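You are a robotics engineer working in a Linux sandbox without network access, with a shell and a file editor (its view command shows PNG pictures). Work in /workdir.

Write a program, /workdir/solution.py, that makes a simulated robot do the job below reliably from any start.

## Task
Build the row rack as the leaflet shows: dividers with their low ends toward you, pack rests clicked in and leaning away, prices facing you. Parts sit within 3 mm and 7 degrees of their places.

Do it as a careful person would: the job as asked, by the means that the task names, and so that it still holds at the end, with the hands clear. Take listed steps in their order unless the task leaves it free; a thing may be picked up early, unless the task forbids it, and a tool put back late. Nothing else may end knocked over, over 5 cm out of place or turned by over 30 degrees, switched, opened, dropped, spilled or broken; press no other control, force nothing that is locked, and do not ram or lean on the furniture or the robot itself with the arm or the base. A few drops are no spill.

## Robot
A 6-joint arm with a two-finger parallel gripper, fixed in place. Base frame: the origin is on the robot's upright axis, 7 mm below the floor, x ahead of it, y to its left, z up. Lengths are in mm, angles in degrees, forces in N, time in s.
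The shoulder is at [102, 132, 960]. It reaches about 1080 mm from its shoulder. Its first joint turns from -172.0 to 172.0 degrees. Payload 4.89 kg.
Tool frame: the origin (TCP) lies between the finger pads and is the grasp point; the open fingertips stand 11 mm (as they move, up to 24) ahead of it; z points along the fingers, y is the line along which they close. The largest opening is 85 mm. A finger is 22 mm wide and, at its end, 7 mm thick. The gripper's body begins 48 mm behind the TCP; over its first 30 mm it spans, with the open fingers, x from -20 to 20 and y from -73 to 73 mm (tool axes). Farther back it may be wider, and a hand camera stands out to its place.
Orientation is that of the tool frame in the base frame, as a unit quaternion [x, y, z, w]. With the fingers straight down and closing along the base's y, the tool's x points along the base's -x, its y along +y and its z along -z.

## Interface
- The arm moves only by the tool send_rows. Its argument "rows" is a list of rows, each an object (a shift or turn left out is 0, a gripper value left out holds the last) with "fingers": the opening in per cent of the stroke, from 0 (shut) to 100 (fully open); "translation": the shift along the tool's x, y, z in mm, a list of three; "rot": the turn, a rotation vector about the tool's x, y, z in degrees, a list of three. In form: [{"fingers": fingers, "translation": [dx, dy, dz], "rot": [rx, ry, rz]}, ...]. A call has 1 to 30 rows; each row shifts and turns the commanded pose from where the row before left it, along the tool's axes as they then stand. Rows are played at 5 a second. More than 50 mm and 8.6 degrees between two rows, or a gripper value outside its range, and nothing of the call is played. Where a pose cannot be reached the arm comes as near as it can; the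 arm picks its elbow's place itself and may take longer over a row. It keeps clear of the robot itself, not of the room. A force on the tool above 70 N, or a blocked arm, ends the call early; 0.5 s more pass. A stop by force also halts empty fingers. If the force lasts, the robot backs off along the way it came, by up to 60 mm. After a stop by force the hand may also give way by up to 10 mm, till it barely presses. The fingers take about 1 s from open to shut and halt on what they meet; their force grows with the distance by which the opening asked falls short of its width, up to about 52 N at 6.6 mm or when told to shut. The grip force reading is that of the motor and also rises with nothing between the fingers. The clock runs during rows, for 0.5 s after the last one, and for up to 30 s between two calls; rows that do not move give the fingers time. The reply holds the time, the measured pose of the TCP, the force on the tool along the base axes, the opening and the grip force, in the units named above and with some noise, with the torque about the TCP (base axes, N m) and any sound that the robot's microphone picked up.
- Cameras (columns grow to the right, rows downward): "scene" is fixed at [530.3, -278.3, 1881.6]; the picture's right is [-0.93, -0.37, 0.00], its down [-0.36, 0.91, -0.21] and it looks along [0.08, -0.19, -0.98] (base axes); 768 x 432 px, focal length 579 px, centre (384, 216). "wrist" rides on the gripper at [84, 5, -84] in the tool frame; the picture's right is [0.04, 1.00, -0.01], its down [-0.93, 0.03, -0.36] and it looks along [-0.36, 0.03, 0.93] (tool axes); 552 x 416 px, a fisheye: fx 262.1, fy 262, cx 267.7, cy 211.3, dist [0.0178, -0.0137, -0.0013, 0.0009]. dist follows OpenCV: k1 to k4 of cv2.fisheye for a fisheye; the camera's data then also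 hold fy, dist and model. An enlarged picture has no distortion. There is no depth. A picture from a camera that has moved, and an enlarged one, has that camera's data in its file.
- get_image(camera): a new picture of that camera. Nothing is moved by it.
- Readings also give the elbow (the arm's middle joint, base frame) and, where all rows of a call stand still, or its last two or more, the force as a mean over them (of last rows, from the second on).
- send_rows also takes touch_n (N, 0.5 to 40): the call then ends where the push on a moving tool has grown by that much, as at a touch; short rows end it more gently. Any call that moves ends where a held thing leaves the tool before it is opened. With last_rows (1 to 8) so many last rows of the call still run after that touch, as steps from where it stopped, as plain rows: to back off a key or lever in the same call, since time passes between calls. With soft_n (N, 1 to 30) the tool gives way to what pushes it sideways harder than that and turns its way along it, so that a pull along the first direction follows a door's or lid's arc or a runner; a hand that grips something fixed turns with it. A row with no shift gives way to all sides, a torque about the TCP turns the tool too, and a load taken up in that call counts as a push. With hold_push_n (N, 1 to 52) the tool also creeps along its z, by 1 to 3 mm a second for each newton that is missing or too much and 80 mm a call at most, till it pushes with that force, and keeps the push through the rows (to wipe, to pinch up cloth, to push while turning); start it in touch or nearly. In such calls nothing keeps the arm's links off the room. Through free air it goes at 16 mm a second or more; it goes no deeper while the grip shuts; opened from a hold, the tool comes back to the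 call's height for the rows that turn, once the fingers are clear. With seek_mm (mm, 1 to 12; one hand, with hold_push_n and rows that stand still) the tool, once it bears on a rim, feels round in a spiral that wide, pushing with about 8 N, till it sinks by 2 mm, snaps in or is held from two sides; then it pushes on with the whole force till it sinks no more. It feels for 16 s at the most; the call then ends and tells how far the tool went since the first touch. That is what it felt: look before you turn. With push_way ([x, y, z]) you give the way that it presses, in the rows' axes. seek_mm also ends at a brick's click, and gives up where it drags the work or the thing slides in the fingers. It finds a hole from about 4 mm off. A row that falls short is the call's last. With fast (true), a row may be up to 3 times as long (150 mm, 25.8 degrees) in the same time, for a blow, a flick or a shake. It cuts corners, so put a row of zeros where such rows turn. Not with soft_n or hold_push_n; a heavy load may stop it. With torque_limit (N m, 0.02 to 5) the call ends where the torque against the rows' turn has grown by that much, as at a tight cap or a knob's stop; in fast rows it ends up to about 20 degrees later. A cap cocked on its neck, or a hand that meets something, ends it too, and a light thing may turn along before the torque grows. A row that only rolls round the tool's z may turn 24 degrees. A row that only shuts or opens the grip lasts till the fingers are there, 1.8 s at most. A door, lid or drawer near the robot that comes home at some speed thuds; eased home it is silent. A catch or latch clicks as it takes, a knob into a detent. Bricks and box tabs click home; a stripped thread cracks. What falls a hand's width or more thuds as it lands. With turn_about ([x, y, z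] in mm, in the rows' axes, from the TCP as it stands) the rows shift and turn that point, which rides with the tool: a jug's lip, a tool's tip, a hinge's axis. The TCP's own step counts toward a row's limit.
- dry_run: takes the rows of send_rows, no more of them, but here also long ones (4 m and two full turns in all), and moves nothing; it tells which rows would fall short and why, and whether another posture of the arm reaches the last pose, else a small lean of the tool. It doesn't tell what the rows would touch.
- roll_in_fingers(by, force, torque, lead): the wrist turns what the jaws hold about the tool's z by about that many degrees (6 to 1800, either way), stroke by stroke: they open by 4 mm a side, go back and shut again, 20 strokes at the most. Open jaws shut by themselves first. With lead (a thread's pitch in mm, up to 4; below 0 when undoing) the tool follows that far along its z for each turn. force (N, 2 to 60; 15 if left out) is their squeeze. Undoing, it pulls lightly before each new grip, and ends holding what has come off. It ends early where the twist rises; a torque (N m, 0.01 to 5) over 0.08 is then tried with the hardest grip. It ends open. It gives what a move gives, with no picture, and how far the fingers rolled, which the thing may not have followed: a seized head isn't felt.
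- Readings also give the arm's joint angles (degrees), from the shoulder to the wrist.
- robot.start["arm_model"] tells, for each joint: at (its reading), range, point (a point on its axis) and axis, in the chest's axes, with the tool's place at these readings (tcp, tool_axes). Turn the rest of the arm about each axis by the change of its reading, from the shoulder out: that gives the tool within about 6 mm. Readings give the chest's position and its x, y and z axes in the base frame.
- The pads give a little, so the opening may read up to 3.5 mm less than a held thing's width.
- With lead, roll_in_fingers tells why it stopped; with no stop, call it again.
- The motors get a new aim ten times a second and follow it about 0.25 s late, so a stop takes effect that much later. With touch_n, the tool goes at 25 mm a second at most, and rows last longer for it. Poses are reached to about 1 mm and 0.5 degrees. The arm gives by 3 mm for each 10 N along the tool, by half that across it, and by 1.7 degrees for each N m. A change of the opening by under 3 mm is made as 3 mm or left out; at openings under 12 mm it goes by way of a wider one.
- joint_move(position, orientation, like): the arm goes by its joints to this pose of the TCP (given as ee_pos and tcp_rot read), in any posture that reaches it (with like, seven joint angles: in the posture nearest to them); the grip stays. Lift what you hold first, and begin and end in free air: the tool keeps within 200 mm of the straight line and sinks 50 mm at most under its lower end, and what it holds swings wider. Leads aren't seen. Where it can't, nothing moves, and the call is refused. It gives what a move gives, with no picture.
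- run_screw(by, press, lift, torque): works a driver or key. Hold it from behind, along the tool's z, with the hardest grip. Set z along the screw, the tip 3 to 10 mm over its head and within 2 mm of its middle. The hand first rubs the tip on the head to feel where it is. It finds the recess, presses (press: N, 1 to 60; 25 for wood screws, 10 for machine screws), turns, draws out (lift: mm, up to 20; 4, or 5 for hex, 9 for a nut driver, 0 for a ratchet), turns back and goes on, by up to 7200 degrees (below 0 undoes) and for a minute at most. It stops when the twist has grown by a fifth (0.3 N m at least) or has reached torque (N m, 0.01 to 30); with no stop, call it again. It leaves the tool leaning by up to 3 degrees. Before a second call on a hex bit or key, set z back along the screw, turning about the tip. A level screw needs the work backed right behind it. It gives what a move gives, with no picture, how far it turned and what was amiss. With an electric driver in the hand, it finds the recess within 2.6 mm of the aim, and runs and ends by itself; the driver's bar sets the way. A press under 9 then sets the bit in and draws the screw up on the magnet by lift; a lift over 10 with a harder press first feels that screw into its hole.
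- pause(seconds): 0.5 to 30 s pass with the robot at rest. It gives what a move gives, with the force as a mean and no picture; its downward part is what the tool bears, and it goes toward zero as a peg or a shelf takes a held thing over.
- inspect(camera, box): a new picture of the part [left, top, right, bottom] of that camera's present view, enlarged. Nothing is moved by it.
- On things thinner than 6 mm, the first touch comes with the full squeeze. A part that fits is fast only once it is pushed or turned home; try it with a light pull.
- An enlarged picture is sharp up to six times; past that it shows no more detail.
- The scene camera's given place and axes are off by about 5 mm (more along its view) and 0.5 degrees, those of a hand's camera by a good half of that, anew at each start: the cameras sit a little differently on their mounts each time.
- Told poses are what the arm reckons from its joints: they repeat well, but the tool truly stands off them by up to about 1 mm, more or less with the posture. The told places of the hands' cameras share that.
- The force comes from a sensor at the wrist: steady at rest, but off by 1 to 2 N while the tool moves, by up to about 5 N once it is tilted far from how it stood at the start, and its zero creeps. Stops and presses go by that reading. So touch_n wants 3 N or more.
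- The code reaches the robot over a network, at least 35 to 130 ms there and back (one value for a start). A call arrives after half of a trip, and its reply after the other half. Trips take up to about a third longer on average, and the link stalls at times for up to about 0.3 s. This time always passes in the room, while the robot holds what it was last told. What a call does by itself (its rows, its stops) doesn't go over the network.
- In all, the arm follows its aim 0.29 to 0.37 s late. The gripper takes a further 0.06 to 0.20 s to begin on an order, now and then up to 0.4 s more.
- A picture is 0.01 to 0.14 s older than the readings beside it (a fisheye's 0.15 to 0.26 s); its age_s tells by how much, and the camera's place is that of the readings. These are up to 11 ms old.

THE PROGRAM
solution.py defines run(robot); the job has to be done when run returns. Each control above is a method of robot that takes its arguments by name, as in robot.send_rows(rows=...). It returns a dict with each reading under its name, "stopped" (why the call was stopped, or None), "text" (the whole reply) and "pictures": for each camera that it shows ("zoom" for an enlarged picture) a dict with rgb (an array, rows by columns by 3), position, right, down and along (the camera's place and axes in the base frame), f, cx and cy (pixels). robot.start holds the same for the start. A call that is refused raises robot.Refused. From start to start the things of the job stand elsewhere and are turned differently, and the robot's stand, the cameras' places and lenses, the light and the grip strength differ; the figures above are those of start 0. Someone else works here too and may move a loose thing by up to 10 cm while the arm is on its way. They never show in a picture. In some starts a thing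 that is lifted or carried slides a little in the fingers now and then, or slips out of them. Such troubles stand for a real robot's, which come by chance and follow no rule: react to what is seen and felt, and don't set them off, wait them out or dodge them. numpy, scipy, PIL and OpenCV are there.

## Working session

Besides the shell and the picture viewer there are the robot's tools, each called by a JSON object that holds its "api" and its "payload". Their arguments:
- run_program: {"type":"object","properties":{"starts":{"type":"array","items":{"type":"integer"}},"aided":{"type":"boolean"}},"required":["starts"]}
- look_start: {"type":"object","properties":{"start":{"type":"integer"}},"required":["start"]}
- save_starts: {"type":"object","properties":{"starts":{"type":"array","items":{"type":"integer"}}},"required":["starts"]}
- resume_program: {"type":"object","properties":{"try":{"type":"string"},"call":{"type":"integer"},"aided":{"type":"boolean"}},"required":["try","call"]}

Start 0 reads:
t: 0.0
ee_pos: [560.1, -17.5, 1085.2]
tcp_rot: [0.0, 1.0, 0.0, 0.0]
force: [0.0, 0.0, 0.0]
wrist_torque: [0.0, 0.0, 0.0]
opening: 85.1
gripper_force: 0.1
joint angles: [-17.5, -0.7, 0.0, 99.2, 98.4, 90.0, -17.5]
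elbow: [57.1, 7.8, 1385.0]
chest position: [0.1, 0.0, 960.0]
chest axes: [[1.0, 0.0001, 0.0], [-0.0001, 1.0, 0.0], [0.0, 0.0, 1.0]]
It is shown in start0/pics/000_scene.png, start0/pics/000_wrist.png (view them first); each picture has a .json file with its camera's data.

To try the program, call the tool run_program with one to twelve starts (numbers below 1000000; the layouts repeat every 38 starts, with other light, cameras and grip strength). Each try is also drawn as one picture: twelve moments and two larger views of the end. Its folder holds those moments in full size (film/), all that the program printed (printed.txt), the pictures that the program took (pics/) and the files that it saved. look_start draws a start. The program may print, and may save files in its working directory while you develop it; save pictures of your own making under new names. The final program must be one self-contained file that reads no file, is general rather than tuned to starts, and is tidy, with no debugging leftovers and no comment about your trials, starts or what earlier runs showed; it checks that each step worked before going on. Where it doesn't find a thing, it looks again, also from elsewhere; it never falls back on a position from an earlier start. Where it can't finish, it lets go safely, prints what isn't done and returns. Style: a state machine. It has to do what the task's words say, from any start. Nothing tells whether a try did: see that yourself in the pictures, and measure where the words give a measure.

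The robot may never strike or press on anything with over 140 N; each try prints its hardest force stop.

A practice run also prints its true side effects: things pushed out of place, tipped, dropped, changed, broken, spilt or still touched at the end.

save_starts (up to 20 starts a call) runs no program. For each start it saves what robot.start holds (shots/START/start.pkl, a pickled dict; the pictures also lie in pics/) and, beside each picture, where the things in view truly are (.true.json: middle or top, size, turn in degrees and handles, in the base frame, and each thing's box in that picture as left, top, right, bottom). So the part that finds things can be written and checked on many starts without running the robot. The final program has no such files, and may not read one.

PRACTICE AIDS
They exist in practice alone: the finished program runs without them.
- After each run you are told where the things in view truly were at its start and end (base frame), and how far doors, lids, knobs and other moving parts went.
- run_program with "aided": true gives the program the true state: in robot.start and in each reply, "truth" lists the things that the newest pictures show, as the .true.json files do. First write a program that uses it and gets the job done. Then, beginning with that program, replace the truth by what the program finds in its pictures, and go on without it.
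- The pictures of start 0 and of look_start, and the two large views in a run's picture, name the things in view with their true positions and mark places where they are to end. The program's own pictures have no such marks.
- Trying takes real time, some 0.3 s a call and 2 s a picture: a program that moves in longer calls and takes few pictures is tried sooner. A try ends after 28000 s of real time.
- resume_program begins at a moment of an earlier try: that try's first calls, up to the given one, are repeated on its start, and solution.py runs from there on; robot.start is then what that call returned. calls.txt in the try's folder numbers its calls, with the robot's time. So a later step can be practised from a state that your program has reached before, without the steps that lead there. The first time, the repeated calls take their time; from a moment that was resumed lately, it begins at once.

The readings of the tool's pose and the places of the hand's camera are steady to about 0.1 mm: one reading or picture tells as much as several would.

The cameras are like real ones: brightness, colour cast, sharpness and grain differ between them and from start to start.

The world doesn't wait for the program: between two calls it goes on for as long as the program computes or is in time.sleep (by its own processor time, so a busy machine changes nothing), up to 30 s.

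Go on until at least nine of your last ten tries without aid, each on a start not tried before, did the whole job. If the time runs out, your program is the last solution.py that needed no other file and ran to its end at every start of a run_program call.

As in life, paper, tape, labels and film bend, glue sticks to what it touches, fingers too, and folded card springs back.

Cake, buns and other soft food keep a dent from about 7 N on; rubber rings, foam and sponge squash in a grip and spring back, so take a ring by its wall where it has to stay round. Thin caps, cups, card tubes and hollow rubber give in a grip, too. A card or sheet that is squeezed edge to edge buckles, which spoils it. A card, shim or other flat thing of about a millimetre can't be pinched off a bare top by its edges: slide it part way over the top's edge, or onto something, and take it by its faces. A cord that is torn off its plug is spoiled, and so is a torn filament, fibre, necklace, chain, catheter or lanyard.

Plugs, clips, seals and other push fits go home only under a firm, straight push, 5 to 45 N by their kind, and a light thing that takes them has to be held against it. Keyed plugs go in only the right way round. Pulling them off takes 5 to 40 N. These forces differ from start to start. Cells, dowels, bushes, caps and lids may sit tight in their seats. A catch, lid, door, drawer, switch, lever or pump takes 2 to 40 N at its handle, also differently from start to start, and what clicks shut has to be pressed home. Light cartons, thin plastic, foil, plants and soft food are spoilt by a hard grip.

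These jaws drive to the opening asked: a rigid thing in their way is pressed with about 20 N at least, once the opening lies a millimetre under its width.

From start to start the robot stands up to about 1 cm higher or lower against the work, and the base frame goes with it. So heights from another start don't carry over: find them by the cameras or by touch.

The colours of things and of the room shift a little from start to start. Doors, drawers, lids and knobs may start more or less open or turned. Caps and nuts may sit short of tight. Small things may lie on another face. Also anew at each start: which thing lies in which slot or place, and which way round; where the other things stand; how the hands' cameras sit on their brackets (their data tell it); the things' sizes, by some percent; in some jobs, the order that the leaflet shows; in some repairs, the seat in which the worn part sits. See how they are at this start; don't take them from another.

```bash
cd /workdir; ls -laR . | head -50; cat start0/pics/*.json
```

```text
.:
total 16
drwxr-xr-x  4 agent agent 4096 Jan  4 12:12 .
drwxr-xr-x 22 root  root  4096 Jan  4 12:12 ..
drwxr-xr-x  2 agent agent 4096 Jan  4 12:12 pics
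drwxr-xr-x  3 agent agent 4096 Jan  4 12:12 start0

./pics:
total 8
drwxr-xr-x 2 agent agent 4096 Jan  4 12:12 .
drwxr-xr-x 4 agent agent 4096 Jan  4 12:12 ..

./start0:
total 12
drwxr-xr-x 3 agent agent 4096 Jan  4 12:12 .
drwxr-xr-x 4 agent agent 4096 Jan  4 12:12 ..
drwxr-xr-x 2 agent agent 4096 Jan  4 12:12 pics

./start0/pics:
total 780
drwxr-xr-x 2 agent agent   4096 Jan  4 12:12 .
drwxr-xr-x 3 agent agent   4096 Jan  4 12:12 ..
-rw-r--r-- 1 agent agent    197 Jan  1  1970 000_scene.json
-rw-r--r-- 1 agent agent 429875 Jan  1  1970 000_scene.png
-rw-r--r-- 1 agent agent    271 Jan  1  1970 000_wrist.json
-rw-r--r-- 1 agent agent 350040 Jan  1  1970 000_wrist.png
{"position": [530.3, -278.3, 1881.6], "right": [-0.9286, -0.3711, 0.0], "down": [-0.3629, 0.908, -0.2092], "along": [0.0776, -0.1942, -0.9779], "f": 579.3, "cx": 384.0, "cy": 216.0, "age_s": 0.019}{"position": [476.7, -12.5, 1169.7], "right": [-0.041, 0.9991, 0.0135], "down": [0.9336, 0.0336, 0.3568], "along": [0.356, 0.0273, -0.9341], "f": 262.1, "cx": 267.7, "cy": 211.3, "fy": 262.0, "dist": [0.0178, -0.0137, -0.0013, 0.0009], "model": "fisheye", "age_s": 0.242}
```

View /workdir/start0/pics/000_scene.png

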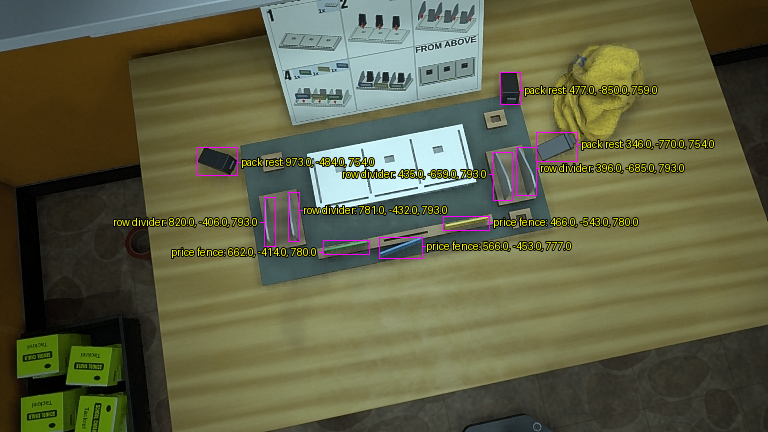

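View /workdir/start0/pics/000_wrist.png

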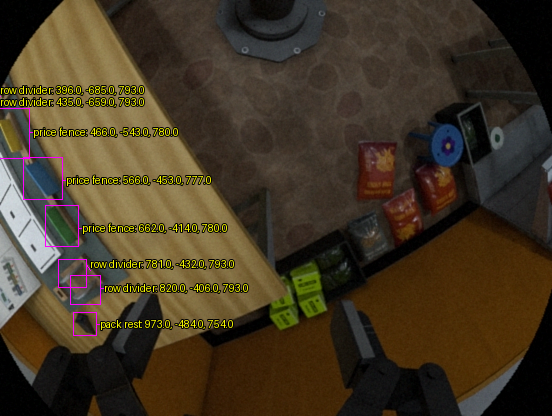

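{"api": "save_starts", "payload": {"starts": [0,1,2,3,4,5,6,7,8,9,10,11,12,13,14,15,16,17,18,19]}}

```text
shots/0: start.pkl, pics/000_scene.true.json, pics/000_wrist.true.json
shots/1: start.pkl, pics/000_scene.true.json, pics/000_wrist.true.json
shots/2: start.pkl, pics/000_scene.true.json, pics/000_wrist.true.json
shots/3: start.pkl, pics/000_scene.true.json, pics/000_wrist.true.json
shots/4: start.pkl, pics/000_scene.true.json, pics/000_wrist.true.json
shots/5: start.pkl, pics/000_scene.true.json, pics/000_wrist.true.json
shots/6: start.pkl, pics/000_scene.true.json, pics/000_wrist.true.json
shots/7: start.pkl, pics/000_scene.true.json, pics/000_wrist.true.json
shots/8: start.pkl, pics/000_scene.true.json, pics/000_wrist.true.json
shots/9: start.pkl, pics/000_scene.true.json, pics/000_wrist.true.json
shots/10: start.pkl, pics/000_scene.true.json, pics/000_wrist.true.json
shots/11: start.pkl, pics/000_scene.true.json, pics/000_wrist.true.json
shots/12: start.pkl, pics/000_scene.true.json, pics/000_wrist.true.json
shots/13: start.pkl, pics/000_scene.true.json, pics/000_wrist.true.json
shots/14: start.pkl, pics/000_scene.true.json, pics/000_wrist.true.json
shots/15: start.pkl, pics/000_scene.true.json, pics/000_wrist.true.json
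shots/16: start.pkl, pics/000_scene.true.json, pics/000_wrist.true.json
shots/17: start.pkl, pics/000_scene.true.json, pics/000_wrist.true.json
shots/18: start.pkl, pics/000_scene.true.json, pics/000_wrist.true.json
shots/19: start.pkl, pics/000_scene.true.json, pics/000_wrist.true.json
```

{"api": "look_start", "payload": {"start": 1}}

```text
t: 0.0
ee_pos: [616.8, -14.6, 1013.3]
tcp_rot: [0.0, 1.0, 0.0, 0.0]
force: [0.0, 0.0, 0.0]
wrist_torque: [0.0, 0.0, 0.0]
opening: 85.1
gripper_force: 0.0
joint angles: [-15.4, 9.3, 0.0, 99.1, 108.5, 90.0, -15.4]
elbow: [127.9, -11.9, 1378.8]
chest position: [0.1, -0.1, 960.0]
chest axes: [[1.0, 0.0, 0.0], [0.0, 1.0, 0.0], [0.0, 0.0, 1.0]]
pictures: runs/002_start1/pics/000_scene.png, runs/002_start1/pics/000_wrist.png
```

{"api": "save_starts", "payload": {"starts": [20,21,22,23,24,25,26,27,28,29,30,31,32,33,34,35,36,37]}}

```text
shots/20: start.pkl, pics/000_scene.true.json, pics/000_wrist.true.json
shots/21: start.pkl, pics/000_scene.true.json, pics/000_wrist.true.json
shots/22: start.pkl, pics/000_scene.true.json, pics/000_wrist.true.json
shots/23: start.pkl, pics/000_scene.true.json, pics/000_wrist.true.json
shots/24: start.pkl, pics/000_scene.true.json, pics/000_wrist.true.json
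shots/25: start.pkl, pics/000_scene.true.json, pics/000_wrist.true.json
shots/26: start.pkl, pics/000_scene.true.json, pics/000_wrist.true.json
shots/27: start.pkl, pics/000_scene.true.json, pics/000_wrist.true.json
shots/28: start.pkl, pics/000_scene.true.json, pics/000_wrist.true.json
shots/29: start.pkl, pics/000_scene.true.json, pics/000_wrist.true.json
shots/30: start.pkl, pics/000_scene.true.json, pics/000_wrist.true.json
shots/31: start.pkl, pics/000_scene.true.json, pics/000_wrist.true.json
shots/32: start.pkl, pics/000_scene.true.json, pics/000_wrist.true.json
shots/33: start.pkl, pics/000_scene.true.json, pics/000_wrist.true.json
shots/34: start.pkl, pics/000_scene.true.json, pics/000_wrist.true.json
shots/35: start.pkl, pics/000_scene.true.json, pics/000_wrist.true.json
shots/36: start.pkl, pics/000_scene.true.json, pics/000_wrist.true.json
shots/37: start.pkl, pics/000_scene.true.json, pics/000_wrist.true.json
```

```bash
cd /workdir; ls -R shots/0; cat shots/0/pics/000_scene.true.json; echo; python3 -c "
import pickle
d=pickle.load(open('shots/0/start.pkl','rb'))
for k,v in d.items():
    if k=='pictures':
        for c,p in v.items(): print(c,{a:(b if a!='rgb' else b.shape) for a,b in p.items()})
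    else: print(k,v)
"; nproc; free -g; python3 -V; pip list 2>/dev/null
```

```text
shots/0:
pics
start.pkl

shots/0/pics:
000_scene.json
000_scene.png
000_scene.true.json
000_wrist.json
000_wrist.png
000_wrist.true.json
{"time_s": 0.0, "things": [{"name": "row divider", "centre": [820.0, -406.0, 793.0], "size": [94.0, 4.0, 71.0], "yaw": 123.0, "tilt": 0, "foot_top_z": [758.0, 829.0], "box": [264, 197, 275, 246]}, {"name": "row divider", "centre": [781.0, -432.0, 793.0], "size": [94.0, 4.0, 71.0], "yaw": 123.0, "tilt": 0, "foot_top_z": [758.0, 829.0], "box": [288, 192, 299, 241]}, {"name": "row divider", "centre": [435.0, -659.0, 793.0], "size": [94.0, 4.0, 71.0], "yaw": 123.0, "tilt": 0, "foot_top_z": [758.0, 829.0], "box": [493, 152, 512, 200]}, {"name": "row divider", "centre": [396.0, -685.0, 793.0], "size": [94.0, 4.0, 71.0], "yaw": 123.0, "tilt": 0, "foot_top_z": [758.0, 829.0], "box": [516, 147, 536, 195]}, {"name": "price fence", "centre": [566.0, -453.0, 777.0], "size": [87.0, 4.0, 43.0], "yaw": 43.0, "tilt": 0, "foot_top_z": [755.0, 798.0], "box": [379, 237, 422, 258]}, {"name": "price fence", "centre": [466.0, -543.0, 780.0], "size": [87.0, 4.0, 43.0], "yaw": 33.0, "tilt": 0, "foot_top_z": [758.0, 801.0], "box": [443, 216, 489, 230]}, {"name": "price fence", "centre": [662.0, -414.0, 780.0], "size": [87.0, 4.0, 43.0], "yaw": 33.0, "tilt": 0, "foot_top_z": [758.0, 801.0], "box": [323, 240, 369, 254]}, {"name": "pack rest", "centre": [973.0, -484.0, 754.0], "size": [34.0, 30.0, 77.0], "yaw": 90.0, "tilt": 110, "foot_top_z": [726.0, 781.0], "box": [197, 147, 237, 175]}, {"name": "pack rest", "centre": [477.0, -850.0, 759.0], "size": [34.0, 30.0, 77.0], "yaw": 20.0, "tilt": 117, "foot_top_z": [727.0, 791.0], "box": [500, 72, 520, 104]}, {"name": "pack rest", "centre":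 [346.0, -770.0, 754.0], "size": [34.0, 30.0, 77.0], "yaw": 134.0, "tilt": 110, "foot_top_z": [726.0, 782.0], "box": [536, 132, 577, 161]}]}
stopped None
text t: 0.0
ee_pos: [560.1, -17.5, 1085.2]
tcp_rot: [0.0, 1.0, 0.0, 0.0]
force: [0.0, 0.0, 0.0]
wrist_torque: [0.0, 0.0, 0.0]
opening: 85.1
gripper_force: 0.1
joint angles: [-17.5, -0.7, 0.0, 99.2, 98.4, 90.0, -17.5]
elbow: [57.1, 7.8, 1385.0]
chest position: [0.1, 0.0, 960.0]
chest axes: [[1.0, 0.0001, 0.0], [-0.0001, 1.0, 0.0], [0.0, 0.0, 1.0]]
t 0.0
ee_pos [560.1, -17.5, 1085.2]
tcp_rot [0.0, 1.0, 0.0, 0.0]
force [0.0, 0.0, 0.0]
wrist_torque [0.0, 0.0, 0.0]
opening 85.1
gripper_force 0.1
joint angles [-17.5, -0.7, 0.0, 99.2, 98.4, 90.0, -17.5]
elbow [57.1, 7.8, 1385.0]
chest position [0.1, 0.0, 960.0]
chest axes [[1.0, 0.0001, 0.0], [-0.0001, 1.0, 0.0], [0.0, 0.0, 1.0]]
scene {'position': array([ 530.3, -278.3, 1881.6]), 'right': array([-0.9286, -0.3711,  0.    ]), 'down': array([-0.3629,  0.908 , -0.2092]), 'along': array([ 0.0776, -0.1942, -0.9779]), 'f': 579.3, 'cx': 384.0, 'cy': 216.0, 'age_s': 0.019, 'rgb': (432, 768, 3)}
wrist {'position': array([ 476.7,  -12.5, 1169.7]), 'right': array([-0.041 ,  0.9991,  0.0135]), 'down': array([0.9336, 0.0336, 0.3568]), 'along': array([ 0.356 ,  0.0273, -0.9341]), 'f': 262.1, 'cx': 267.7, 'cy': 211.3, 'fy': 262.0, 'dist': array([ 0.0178, -0.0137, -0.0013,  0.0009]), 'model': 'fisheye', 'age_s': 0.242, 'rgb': (416, 552, 3)}
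arm_model {'at': [-17.52, -0.72, 0.0, 99.18, 98.44, 89.97, -17.5], 'range': [[-170.0, 170.0], [-95.0, 112.0], [0.0, 0.0], [2.0, 164.0], [-66.0, 273.0], [-170.0, 170.0], [-175.0, 175.0]], 'point': [[60.0, 0.0, 0.0], [101.6, 131.6, 0.0], [101.6, 131.6, 0.0], [57.0, 8.3, 425.0], [426.7, -108.5, 367.3], [465.0, 12.7, 367.3], [560.3, -17.4, 267.3]], 'axis': [[0.0, 0.0, 1.0], [0.3011, 0.9536, 0.0], [0.0, 0.0, 0.0], [0.3011, 0.9536, 0.0], [-0.3011, -0.9536, 0.0], [-0.9536, 0.3011, 0.0002], [-0.0001, 0.0006, -1.0]], 'slides': [False, False, False, False, False, False, False], 'tcp': [560.3, -17.3, 125.3], 'tool_axes': [[-1.0, 0.0004, 0.0001], [0.0004, 1.0, 0.0006], [-0.0001, 0.0006, -1.0]]}
2
               total        used        free      shared  buff/cache   available
Mem:               3           0           3           0           0           3
Swap:              0           0           0
Python 3.13.15
```

View /workdir/runs/002_start1/pics/000_scene.png

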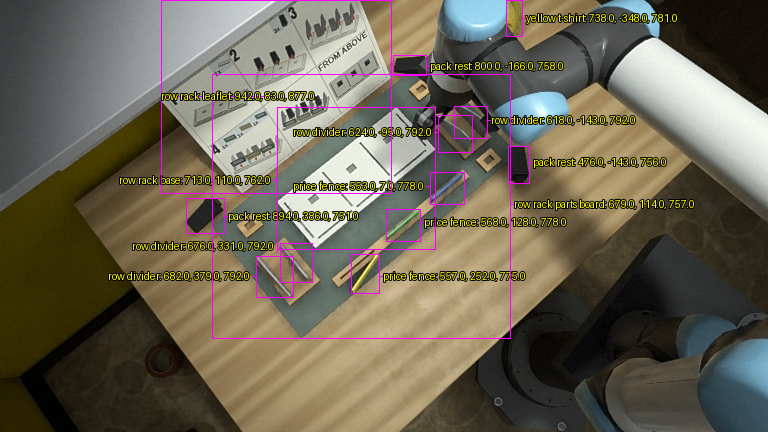

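```bash
cd /workdir; python3 -c "
import pickle,numpy as np,cv2,json
ims=[]
for s in range(38):
    d=pickle.load(open(f'shots/{s}/start.pkl','rb'))
    im=d['pictures']['scene']['rgb'][:,:,::-1].copy()
    cv2.putText(im,str(s),(5,25),0,0.9,(0,255,255),2)
    ims.append(im)
ims+= [ims[0]*0]*10
for k in range(7):
    g=np.vstack([np.hstack(ims[k*6+r*2:k*6+r*2+2]) for r in range(3)])
    cv2.imwrite(f'pics/grid{k}.png',g)
for s in range(38):
    t=json.load(open(f'shots/{s}/pics/000_scene.true.json'))
    d=pickle.load(open(f'shots/{s}/start.pkl','rb'))
    print(s,d['ee_pos'],d['pictures']['scene']['position'],d['pictures']['scene']['f'],d['pictures']['scene']['rgb'].shape)
    if s<8:
      for o in t['things']: print('   ',{k:v for k,v in o.items() if k!='box'})
"
```

```text
0 [560.1, -17.5, 1085.2] [ 530.3 -278.3 1881.6] 579.3 (432, 768, 3)
    {'name': 'row divider', 'centre': [820.0, -406.0, 793.0], 'size': [94.0, 4.0, 71.0], 'yaw': 123.0, 'tilt': 0, 'foot_top_z': [758.0, 829.0]}
    {'name': 'row divider', 'centre': [781.0, -432.0, 793.0], 'size': [94.0, 4.0, 71.0], 'yaw': 123.0, 'tilt': 0, 'foot_top_z': [758.0, 829.0]}
    {'name': 'row divider', 'centre': [435.0, -659.0, 793.0], 'size': [94.0, 4.0, 71.0], 'yaw': 123.0, 'tilt': 0, 'foot_top_z': [758.0, 829.0]}
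    {'name': 'row divider', 'centre': [396.0, -685.0, 793.0], 'size': [94.0, 4.0, 71.0], 'yaw': 123.0, 'tilt': 0, 'foot_top_z': [758.0, 829.0]}
    {'name': 'price fence', 'centre': [566.0, -453.0, 777.0], 'size': [87.0, 4.0, 43.0], 'yaw': 43.0, 'tilt': 0, 'foot_top_z': [755.0, 798.0]}
    {'name': 'price fence', 'centre': [466.0, -543.0, 780.0], 'size': [87.0, 4.0, 43.0], 'yaw': 33.0, 'tilt': 0, 'foot_top_z': [758.0, 801.0]}
    {'name': 'price fence', 'centre': [662.0, -414.0, 780.0], 'size': [87.0, 4.0, 43.0], 'yaw': 33.0, 'tilt': 0, 'foot_top_z': [758.0, 801.0]}
    {'name': 'pack rest', 'centre': [973.0, -484.0, 754.0], 'size': [34.0, 30.0, 77.0], 'yaw': 90.0, 'tilt': 110, 'foot_top_z': [726.0, 781.0]}
    {'name': 'pack rest', 'centre': [477.0, -850.0, 759.0], 'size': [34.0, 30.0, 77.0], 'yaw': 20.0, 'tilt': 117, 'foot_top_z': [727.0, 791.0]}
    {'name': 'pack rest', 'centre': [346.0, -770.0, 754.0], 'size': [34.0, 30.0, 77.0], 'yaw': 134.0, 'tilt': 110, 'foot_top_z': [726.0, 782.0]}
1 [616.8, -14.6, 1013.3] [ 452.7  325.3 1806.1] 511.3 (432, 768, 3)
    {'name': 'row divider', 'centre': [682.0, 379.0, 792.0], 'size': [97.0, 4.0, 73.0], 'yaw': -7.0, 'tilt': 0, 'foot_top_z': [756.0, 829.0]}
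    {'name': 'row divider', 'centre': [676.0, 331.0, 792.0], 'size': [97.0, 4.0, 73.0], 'yaw': 173.0, 'tilt': 0, 'foot_top_z': [756.0, 829.0]}
    {'name': 'row divider', 'centre': [624.0, -95.0, 792.0], 'size': [97.0, 4.0, 73.0], 'yaw': 173.0, 'tilt': 0, 'foot_top_z': [756.0, 829.0]}
    {'name': 'row divider', 'centre': [618.0, -143.0, 792.0], 'size': [97.0, 4.0, 73.0], 'yaw': 173.0, 'tilt': 0, 'foot_top_z': [756.0, 829.0]}
    {'name': 'price fence', 'centre': [553.0, 7.0, 778.0], 'size': [90.0, 4.0, 45.0], 'yaw': 83.0, 'tilt': 0, 'foot_top_z': [756.0, 801.0]}
    {'name': 'price fence', 'centre': [557.0, 252.0, 775.0], 'size': [90.0, 4.0, 45.0], 'yaw': 98.0, 'tilt': 0, 'foot_top_z': [753.0, 798.0]}
    {'name': 'price fence', 'centre': [568.0, 128.0, 778.0], 'size': [90.0, 4.0, 45.0], 'yaw': 83.0, 'tilt': 0, 'foot_top_z': [756.0, 801.0]}
    {'name': 'pack rest', 'centre': [894.0, 386.0, 751.0], 'size': [35.0, 31.0, 80.0], 'yaw': 176.0, 'tilt': 110, 'foot_top_z': [723.0, 779.0]}
    {'name': 'pack rest', 'centre': [800.0, -166.0, 758.0], 'size': [35.0, 31.0, 80.0], 'yaw': 120.0, 'tilt': 117, 'foot_top_z': [724.0, 792.0]}
    {'name': 'pack rest', 'centre': [476.0, -143.0, 756.0], 'size': [35.0, 31.0, 80.0], 'yaw': 44.0, 'tilt': 102, 'foot_top_z': [731.0, 781.0]}
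    {'name': 'row rack base', 'centre': [713.0, 110.0, 762.0], 'size': [331.0, 129.0, 18.0], 'yaw': -97.0, 'tilt': 0, 'foot_top_z': [753.0, 771.0]}
    {'name': 'row rack parts board', 'centre': [679.0, 114.0, 757.0], 'size': [604.0, 302.0, 25.0], 'yaw': -97.0, 'tilt': 0, 'foot_top_z': [744.0, 770.0]}
    {'name': 'row rack leaflet', 'centre': [942.0, 83.0, 877.0], 'size': [420.0, 193.0, 266.0], 'yaw': -97.0, 'tilt': 0, 'foot_top_z': [744.0, 1010.0]}
    {'name': 'yellow t-shirt', 'centre': [738.0, -348.0, 781.0], 'corners': [[725.0, -250.0, 751.0], [640.0, -265.0, 752.0], [744.0, -462.0, 754.0], [832.0, -429.0, 750.0]], 'top_z': 880.0, 'own_corners': [[656.0, -328.0, 746.0], [749.0, -321.0, 746.0], [742.0, -450.0, 745.0], [690.0, -267.0, 746.0]], 'lies_open': 0.17, 'neck': [817.0, -427.0, 751.0]}
2 [414.1, -399.4, 1038.0] [ 589.3 -144.6 1791.4] 534.3 (432, 768, 3)
    {'name': 'row divider', 'centre': [922.0, -135.0, 786.0], 'size': [92.0, 4.0, 69.0], 'yaw': 133.0, 'tilt': 0, 'foot_top_z': [752.0, 821.0]}
    {'name': 'row divider', 'centre': [888.0, -166.0, 786.0], 'size': [92.0, 4.0, 69.0], 'yaw': 133.0, 'tilt': 0, 'foot_top_z': [752.0, 821.0]}
    {'name': 'row divider', 'centre': [591.0, -444.0, 786.0], 'size': [92.0, 4.0, 69.0], 'yaw': 133.0, 'tilt': 0, 'foot_top_z': [752.0, 821.0]}
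    {'name': 'row divider', 'centre': [557.0, -475.0, 786.0], 'size': [92.0, 4.0, 69.0], 'yaw': 133.0, 'tilt': 0, 'foot_top_z': [752.0, 821.0]}
    {'name': 'price fence', 'centre': [617.0, -330.0, 770.0], 'size': [85.0, 4.0, 43.0], 'yaw': -137.0, 'tilt': 0, 'foot_top_z': [749.0, 791.0]}
    {'name': 'price fence', 'centre': [677.0, -235.0, 770.0], 'size': [85.0, 4.0, 43.0], 'yaw': -140.0, 'tilt': 0, 'foot_top_z': [749.0, 791.0]}
    {'name': 'price fence', 'centre': [760.0, -158.0, 770.0], 'size': [85.0, 4.0, 43.0], 'yaw': 45.0, 'tilt': 0, 'foot_top_z': [749.0, 791.0]}
    {'name': 'pack rest', 'centre': [968.0, -277.0, 762.0], 'size': [33.0, 30.0, 76.0], 'yaw': 127.0, 'tilt': 95, 'foot_top_z': [744.0, 780.0]}
    {'name': 'pack rest', 'centre': [843.0, -431.0, 754.0], 'size': [33.0, 30.0, 76.0], 'yaw': -137.0, 'tilt': 107, 'foot_top_z': [729.0, 779.0]}
    {'name': 'pack rest', 'centre': [339.0, -527.0, 747.0], 'size': [33.0, 30.0, 76.0], 'yaw': 132.0, 'tilt': 110, 'foot_top_z': [720.0, 774.0]}
    {'name': 'thumb nut', 'centre': [500.0, -534.0, 747.0], 'size': [28.0, 28.0, 14.0], 'yaw': 174.0, 'tilt': 0, 'foot_top_z': [741.0, 754.0]}
    {'name': 'glue shelf', 'centre': [367.0, -216.0, 751.0], 'size': [299.0, 54.0, 22.0], 'yaw': -152.0, 'tilt': 180, 'foot_top_z': [741.0, 762.0]}
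3 [424.3, -163.1, 1033.4] [ 421.4 -212.3 1792.6] 541.2 (432, 768, 3)
    {'name': 'row divider', 'centre': [820.0, -192.0, 782.0], 'size': [100.0, 4.0, 75.0], 'yaw': 130.0, 'tilt': 0, 'foot_top_z': [745.0, 820.0]}
    {'name': 'row divider', 'centre': [783.0, -225.0, 782.0], 'size': [100.0, 4.0, 75.0], 'yaw': 130.0, 'tilt': 0, 'foot_top_z': [745.0, 820.0]}
    {'name': 'row divider', 'centre': [449.0, -509.0, 782.0], 'size': [100.0, 4.0, 75.0], 'yaw': 130.0, 'tilt': 0, 'foot_top_z': [745.0, 820.0]}
    {'name': 'row divider', 'centre': [412.0, -541.0, 782.0], 'size': [100.0, 4.0, 75.0], 'yaw': 130.0, 'tilt': 0, 'foot_top_z': [745.0, 820.0]}
    {'name': 'price fence', 'centre': [561.0, -302.0, 768.0], 'size': [92.0, 4.0, 46.0], 'yaw': 40.0, 'tilt': 0, 'foot_top_z': [745.0, 791.0]}
    {'name': 'price fence', 'centre': [466.0, -383.0, 768.0], 'size': [92.0, 4.0, 46.0], 'yaw': 40.0, 'tilt': 0, 'foot_top_z': [745.0, 791.0]}
    {'name': 'price fence', 'centre': [656.0, -221.0, 768.0], 'size': [92.0, 4.0, 46.0], 'yaw': 40.0, 'tilt': 0, 'foot_top_z': [745.0, 791.0]}
    {'name': 'pack rest', 'centre': [938.0, -242.0, 746.0], 'size': [36.0, 32.0, 82.0], 'yaw': 107.0, 'tilt': 117, 'foot_top_z': [713.0, 779.0]}
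    {'name': 'pack rest', 'centre': [502.0, -668.0, 749.0], 'size': [36.0, 32.0, 82.0], 'yaw': -102.0, 'tilt': 110, 'foot_top_z': [721.0, 778.0]}
    {'name': 'pack rest', 'centre': [376.0, -594.0, 740.0], 'size': [36.0, 32.0, 82.0], 'yaw': 45.0, 'tilt': 110, 'foot_top_z': [712.0, 769.0]}
    {'name': 'row rack parts board', 'centre': [635.0, -389.0, 746.0], 'size': [617.0, 308.0, 26.0], 'yaw': -140.0, 'tilt': 0, 'foot_top_z': [733.0, 759.0]}
    {'name': 'row rack base', 'centre': [658.0, -416.0, 751.0], 'size': [338.0, 131.0, 18.0], 'yaw': -140.0, 'tilt': 0, 'foot_top_z': [742.0, 760.0]}
4 [424.1, -277.2, 1041.0] [ 363.4 -162.5 1763.6] 511.5 (432, 768, 3)
    {'name': 'row divider', 'centre': [722.0, 314.0, 796.0], 'size': [95.0, 4.0, 71.0], 'yaw': 166.0, 'tilt': 0, 'foot_top_z': [760.0, 831.0]}
    {'name': 'row divider', 'centre': [711.0, 268.0, 796.0], 'size': [95.0, 4.0, 71.0], 'yaw': 166.0, 'tilt': 0, 'foot_top_z': [760.0, 831.0]}
    {'name': 'row divider', 'centre': [609.0, -139.0, 796.0], 'size': [95.0, 4.0, 71.0], 'yaw': 166.0, 'tilt': 0, 'foot_top_z': [760.0, 831.0]}
    {'name': 'row divider', 'centre': [598.0, -185.0, 796.0], 'size': [95.0, 4.0, 71.0], 'yaw': 166.0, 'tilt': 0, 'foot_top_z': [760.0, 831.0]}
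    {'name': 'price fence', 'centre': [581.0, 84.0, 782.0], 'size': [88.0, 4.0, 44.0], 'yaw': 76.0, 'tilt': 0, 'foot_top_z': [760.0, 804.0]}
    {'name': 'price fence', 'centre': [552.0, -32.0, 782.0], 'size': [88.0, 4.0, 44.0], 'yaw': 76.0, 'tilt': 0, 'foot_top_z': [760.0, 804.0]}
    {'name': 'price fence', 'centre': [610.0, 199.0, 782.0], 'size': [88.0, 4.0, 44.0], 'yaw': 76.0, 'tilt': 0, 'foot_top_z': [760.0, 804.0]}
    {'name': 'pack rest', 'centre': [815.0, 351.0, 761.0], 'size': [34.0, 30.0, 78.0], 'yaw': -156.0, 'tilt': 117, 'foot_top_z': [729.0, 792.0]}
    {'name': 'pack rest', 'centre': [675.0, -209.0, 764.0], 'size': [34.0, 30.0, 78.0], 'yaw': 158.0, 'tilt': 110, 'foot_top_z': [737.0, 792.0]}
    {'name': 'pack rest', 'centre': [514.0, -234.0, 756.0], 'size': [34.0, 30.0, 78.0], 'yaw': -95.0, 'tilt': 110, 'foot_top_z': [728.0, 783.0]}
    {'name': 'yellow t-shirt', 'centre': [689.0, -409.0, 786.0], 'corners': [[688.0, -310.0, 756.0], [601.0, -314.0, 756.0], [680.0, -522.0, 759.0], [772.0, -501.0, 755.0]], 'top_z': 885.0, 'own_corners': [[610.0, -379.0, 750.0], [703.0, -384.0, 750.0], [681.0, -511.0, 750.0], [651.0, -322.0, 750.0]], 'lies_open': 0.17, 'neck': [758.0, -497.0, 756.0]}
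5 [133.1, -461.9, 982.6] [ 398.2 -127.9 1752.6] 524.1 (432, 768, 3)
    {'name': 'row divider', 'centre': [681.0, -285.0, 780.0], 'size': [93.0, 4.0, 70.0], 'yaw': 130.0, 'tilt': 0, 'foot_top_z': [745.0, 814.0]}
    {'name': 'row divider', 'centre': [645.0, -316.0, 780.0], 'size': [93.0, 4.0, 70.0], 'yaw': -50.0, 'tilt': 0, 'foot_top_z': [745.0, 814.0]}
    {'name': 'row divider', 'centre': [334.0, -581.0, 780.0], 'size': [93.0, 4.0, 70.0], 'yaw': 130.0, 'tilt': 0, 'foot_top_z': [745.0, 814.0]}
    {'name': 'row divider', 'centre': [299.0, -611.0, 780.0], 'size': [93.0, 4.0, 70.0], 'yaw': 130.0, 'tilt': 0, 'foot_top_z': [745.0, 814.0]}
    {'name': 'price fence', 'centre': [367.0, -466.0, 763.0], 'size': [85.0, 4.0, 43.0], 'yaw': -139.0, 'tilt': 0, 'foot_top_z': [742.0, 785.0]}
    {'name': 'price fence', 'centre': [421.0, -377.0, 763.0], 'size': [85.0, 4.0, 43.0], 'yaw': -134.0, 'tilt': 0, 'foot_top_z': [742.0, 785.0]}
    {'name': 'price fence', 'centre': [527.0, -313.0, 766.0], 'size': [85.0, 4.0, 43.0], 'yaw': 40.0, 'tilt': 0, 'foot_top_z': [745.0, 787.0]}
    {'name': 'pack rest', 'centre': [788.0, -304.0, 744.0], 'size': [33.0, 30.0, 76.0], 'yaw': 115.0, 'tilt': 112, 'foot_top_z': [714.0, 774.0]}
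    {'name': 'pack rest', 'centre': [450.0, -683.0, 749.0], 'size': [33.0, 30.0, 76.0], 'yaw': 142.0, 'tilt': 110, 'foot_top_z': [722.0, 776.0]}
    {'name': 'pack rest', 'centre': [185.0, -589.0, 740.0], 'size': [33.0, 30.0, 76.0], 'yaw': -113.0, 'tilt': 110, 'foot_top_z': [713.0, 767.0]}
    {'name': 'row rack parts board', 'centre': [508.0, -469.0, 746.0], 'size': [576.0, 288.0, 24.0], 'yaw': -140.0, 'tilt': 0, 'foot_top_z': [734.0, 758.0]}
6 [132.2, -631.1, 1004.7] [ 346.7 -317.5 1776.3] 512.7 (432, 768, 3)
    {'name': 'row divider', 'centre': [769.0, -342.0, 788.0], 'size': [93.0, 4.0, 69.0], 'yaw': 131.0, 'tilt': 0, 'foot_top_z': [753.0, 823.0]}
    {'name': 'row divider', 'centre': [734.0, -372.0, 788.0], 'size': [93.0, 4.0, 69.0], 'yaw': 131.0, 'tilt': 0, 'foot_top_z': [753.0, 823.0]}
    {'name': 'row divider', 'centre': [426.0, -638.0, 788.0], 'size': [93.0, 4.0, 69.0], 'yaw': 131.0, 'tilt': 0, 'foot_top_z': [753.0, 823.0]}
    {'name': 'row divider', 'centre': [391.0, -668.0, 788.0], 'size': [93.0, 4.0, 69.0], 'yaw': 131.0, 'tilt': 0, 'foot_top_z': [753.0, 823.0]}
    {'name': 'price fence', 'centre': [441.0, -521.0, 775.0], 'size': [85.0, 4.0, 43.0], 'yaw': -139.0, 'tilt': 0, 'foot_top_z': [753.0, 796.0]}
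    {'name': 'price fence', 'centre': [529.0, -445.0, 775.0], 'size': [85.0, 4.0, 43.0], 'yaw': -139.0, 'tilt': 0, 'foot_top_z': [753.0, 796.0]}
    {'name': 'price fence', 'centre': [616.0, -370.0, 775.0], 'size': [85.0, 4.0, 43.0], 'yaw': 41.0, 'tilt': 0, 'foot_top_z': [753.0, 796.0]}
    {'name': 'pack rest', 'centre': [854.0, -377.0, 755.0], 'size': [33.0, 30.0, 76.0], 'yaw': -45.0, 'tilt': 96, 'foot_top_z': [736.0, 774.0]}
    {'name': 'pack rest', 'centre': [490.0, -830.0, 754.0], 'size': [33.0, 30.0, 76.0], 'yaw': -100.0, 'tilt': 102, 'foot_top_z': [730.0, 777.0]}
    {'name': 'pack rest', 'centre': [265.0, -645.0, 749.0], 'size': [33.0, 30.0, 76.0], 'yaw': 75.0, 'tilt': 110, 'foot_top_z': [722.0, 776.0]}
    {'name': 'yellow t-shirt', 'centre': [330.0, -907.0, 779.0], 'corners': [[387.0, -826.0, 749.0], [313.0, -779.0, 750.0], [257.0, -995.0, 752.0], [345.0, -1030.0, 748.0]], 'top_z': 878.0, 'own_corners': [[283.0, -837.0, 744.0], [356.0, -895.0, 744.0], [264.0, -986.0, 743.0], [349.0, -815.0, 744.0]], 'lies_open': 0.17, 'neck': [335.0, -1019.0, 749.0]}
7 [203.5, -501.5, 1072.3] [ 482.7   20.1 1860.3] 591.0 (432, 768, 3)
    {'name': 'row divider', 'centre': [805.0, -46.0, 791.0], 'size': [97.0, 4.0, 73.0], 'yaw': -36.0, 'tilt': 3, 'foot_top_z': [755.0, 828.0]}
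    {'name': 'row divider', 'centre': [777.0, -84.0, 791.0], 'size': [97.0, 4.0, 73.0], 'yaw': -36.0, 'tilt': 0, 'foot_top_z': [755.0, 828.0]}
    {'name': 'row divider', 'centre': [528.0, -433.0, 791.0], 'size': [97.0, 4.0, 73.0], 'yaw': -36.0, 'tilt': 3, 'foot_top_z': [755.0, 828.0]}
    {'name': 'row divider', 'centre': [500.0, -470.0, 791.0], 'size': [97.0, 4.0, 73.0], 'yaw': -36.0, 'tilt': 2, 'foot_top_z': [755.0, 828.0]}
    {'name': 'price fence', 'centre': [586.0, -209.0, 777.0], 'size': [89.0, 4.0, 45.0], 'yaw': -126.0, 'tilt': 0, 'foot_top_z': [755.0, 799.0]}
    {'name': 'price fence', 'centre': [514.0, -307.0, 777.0], 'size': [89.0, 4.0, 45.0], 'yaw': -126.0, 'tilt': 3, 'foot_top_z': [755.0, 800.0]}
    {'name': 'price fence', 'centre': [703.0, -110.0, 754.0], 'size': [89.0, 4.0, 45.0], 'yaw': -126.0, 'tilt': 90, 'foot_top_z': [752.0, 756.0]}
    {'name': 'pack rest', 'centre': [968.0, -84.0, 755.0], 'size': [35.0, 31.0, 80.0], 'yaw': -76.0, 'tilt': 102, 'foot_top_z': [730.0, 780.0]}
    {'name': 'pack rest', 'centre': [654.0, -600.0, 754.0], 'size': [35.0, 31.0, 80.0], 'yaw': 153.0, 'tilt': 106, 'foot_top_z': [726.0, 782.0]}
    {'name': 'pack rest', 'centre': [433.0, -511.0, 750.0], 'size': [35.0, 31.0, 80.0], 'yaw': -131.0, 'tilt': 110, 'foot_top_z': [722.0, 778.0]}
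    {'name': 'thumb nut', 'centre': [355.0, -640.0, 750.0], 'size': [28.0, 28.0, 14.0], 'yaw': 67.0, 'tilt': 180, 'foot_top_z': [743.0, 757.0]}
8 [258.8, 366.9, 1072.6] [ 394.5  398.8 1759.2] 529.7 (432, 768, 3)
9 [560.3, -18.1, 1093.6] [ 298.7 -342.1 1909.2] 549.3 (432, 768, 3)
10 [28.3, -596.4, 1024.9] [ 138.6 -222.8 1762.6] 586.1 (432, 768, 3)
11 [565.9, -91.9, 1043.4] [ 290.9 -300.4 1813.7] 593.5 (432, 768, 3)
12 [490.9, -40.3, 1037.7] [ 309.   -34.1 2123.6] 593.5 (432, 768, 3)
13 [369.5, -331.8, 1001.6] [ 366.4 -220.3 1804.8] 495.3 (432, 768, 3)
14 [307.6, 304.5, 1036.3] [ 256.8  578.9 1641.7] 564.5 (432, 768, 3)
15 [407.4, 408.8, 1078.3] [  34.5  120.1 2061.6] 593.5 (432, 768, 3)
16 [388.2, -250.3, 1021.9] [ 372.  -387.9 1797.2] 528.2 (432, 768, 3)
17 [538.5, 154.3, 1014.2] [ 206.3  764.4 1341.4] 548.5 (432, 768, 3)
18 [350.6, -347.9, 1114.0] [ 572.1 -104.8 1790. ] 528.7 (432, 768, 3)
19 [466.0, 325.1, 1027.9] [ -12.3 -643.  1755.8] 593.5 (432, 768, 3)
20 [574.0, 43.3, 1045.9] [ 396.1 -384.2 1742. ] 470.5 (432, 768, 3)
21 [432.9, -196.6, 1029.1] [ 512.8 -234.6 1771.2] 523.2 (432, 768, 3)
22 [162.3, -402.8, 1076.5] [ 273.2 -343.9 1789. ] 527.6 (432, 768, 3)
23 [550.5, 106.1, 1023.6] [ 393.6   44.9 1852.8] 469.8 (432, 768, 3)
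24 [580.3, -127.0, 1180.0] [ 202.3 -389.7 1917.2] 581.9 (432, 768, 3)
25 [613.4, -192.5, 1045.6] [   5.3 -356.7 1547.4] 510.3 (432, 768, 3)
26 [231.0, -592.4, 1004.6] [ 537.9 -215.4 1852.7] 490.4 (432, 768, 3)
27 [582.7, -225.4, 1073.7] [ 416.2  -19.6 1719.5] 437.6 (432, 768, 3)
28 [353.8, 372.0, 997.8] [ 352.    96.6 1746.3] 520.5 (432, 768, 3)
29 [526.0, -196.2, 1068.2] [ 438.8 -108.6 1785.6] 534.3 (432, 768, 3)
30 [305.0, 306.9, 1058.6] [ 442.5  124.1 1778. ] 573.6 (432, 768, 3)
31 [296.1, 548.8, 1053.2] [ 286.7    2.1 1703. ] 533.9 (432, 768, 3)
32 [599.7, 30.0, 1065.4] [ 487.1 -120.2 1777.9] 593.5 (432, 768, 3)
33 [546.4, 124.2, 1066.1] [ 621.8   22.9 1812.4] 540.3 (432, 768, 3)
34 [69.3, -435.9, 1076.7] [ 367.9  -67.8 1771.6] 480.1 (432, 768, 3)
35 [553.0, -105.7, 1018.0] [ 486.2  223.6 1777.3] 478.8 (432, 768, 3)
36 [61.0, -512.0, 1016.5] [ 298.6 -188.2 1823.5] 577.3 (432, 768, 3)
37 [546.8, 122.5, 1047.5] [ 381.8  -67.  1777.3] 593.5 (432, 768, 3)
```

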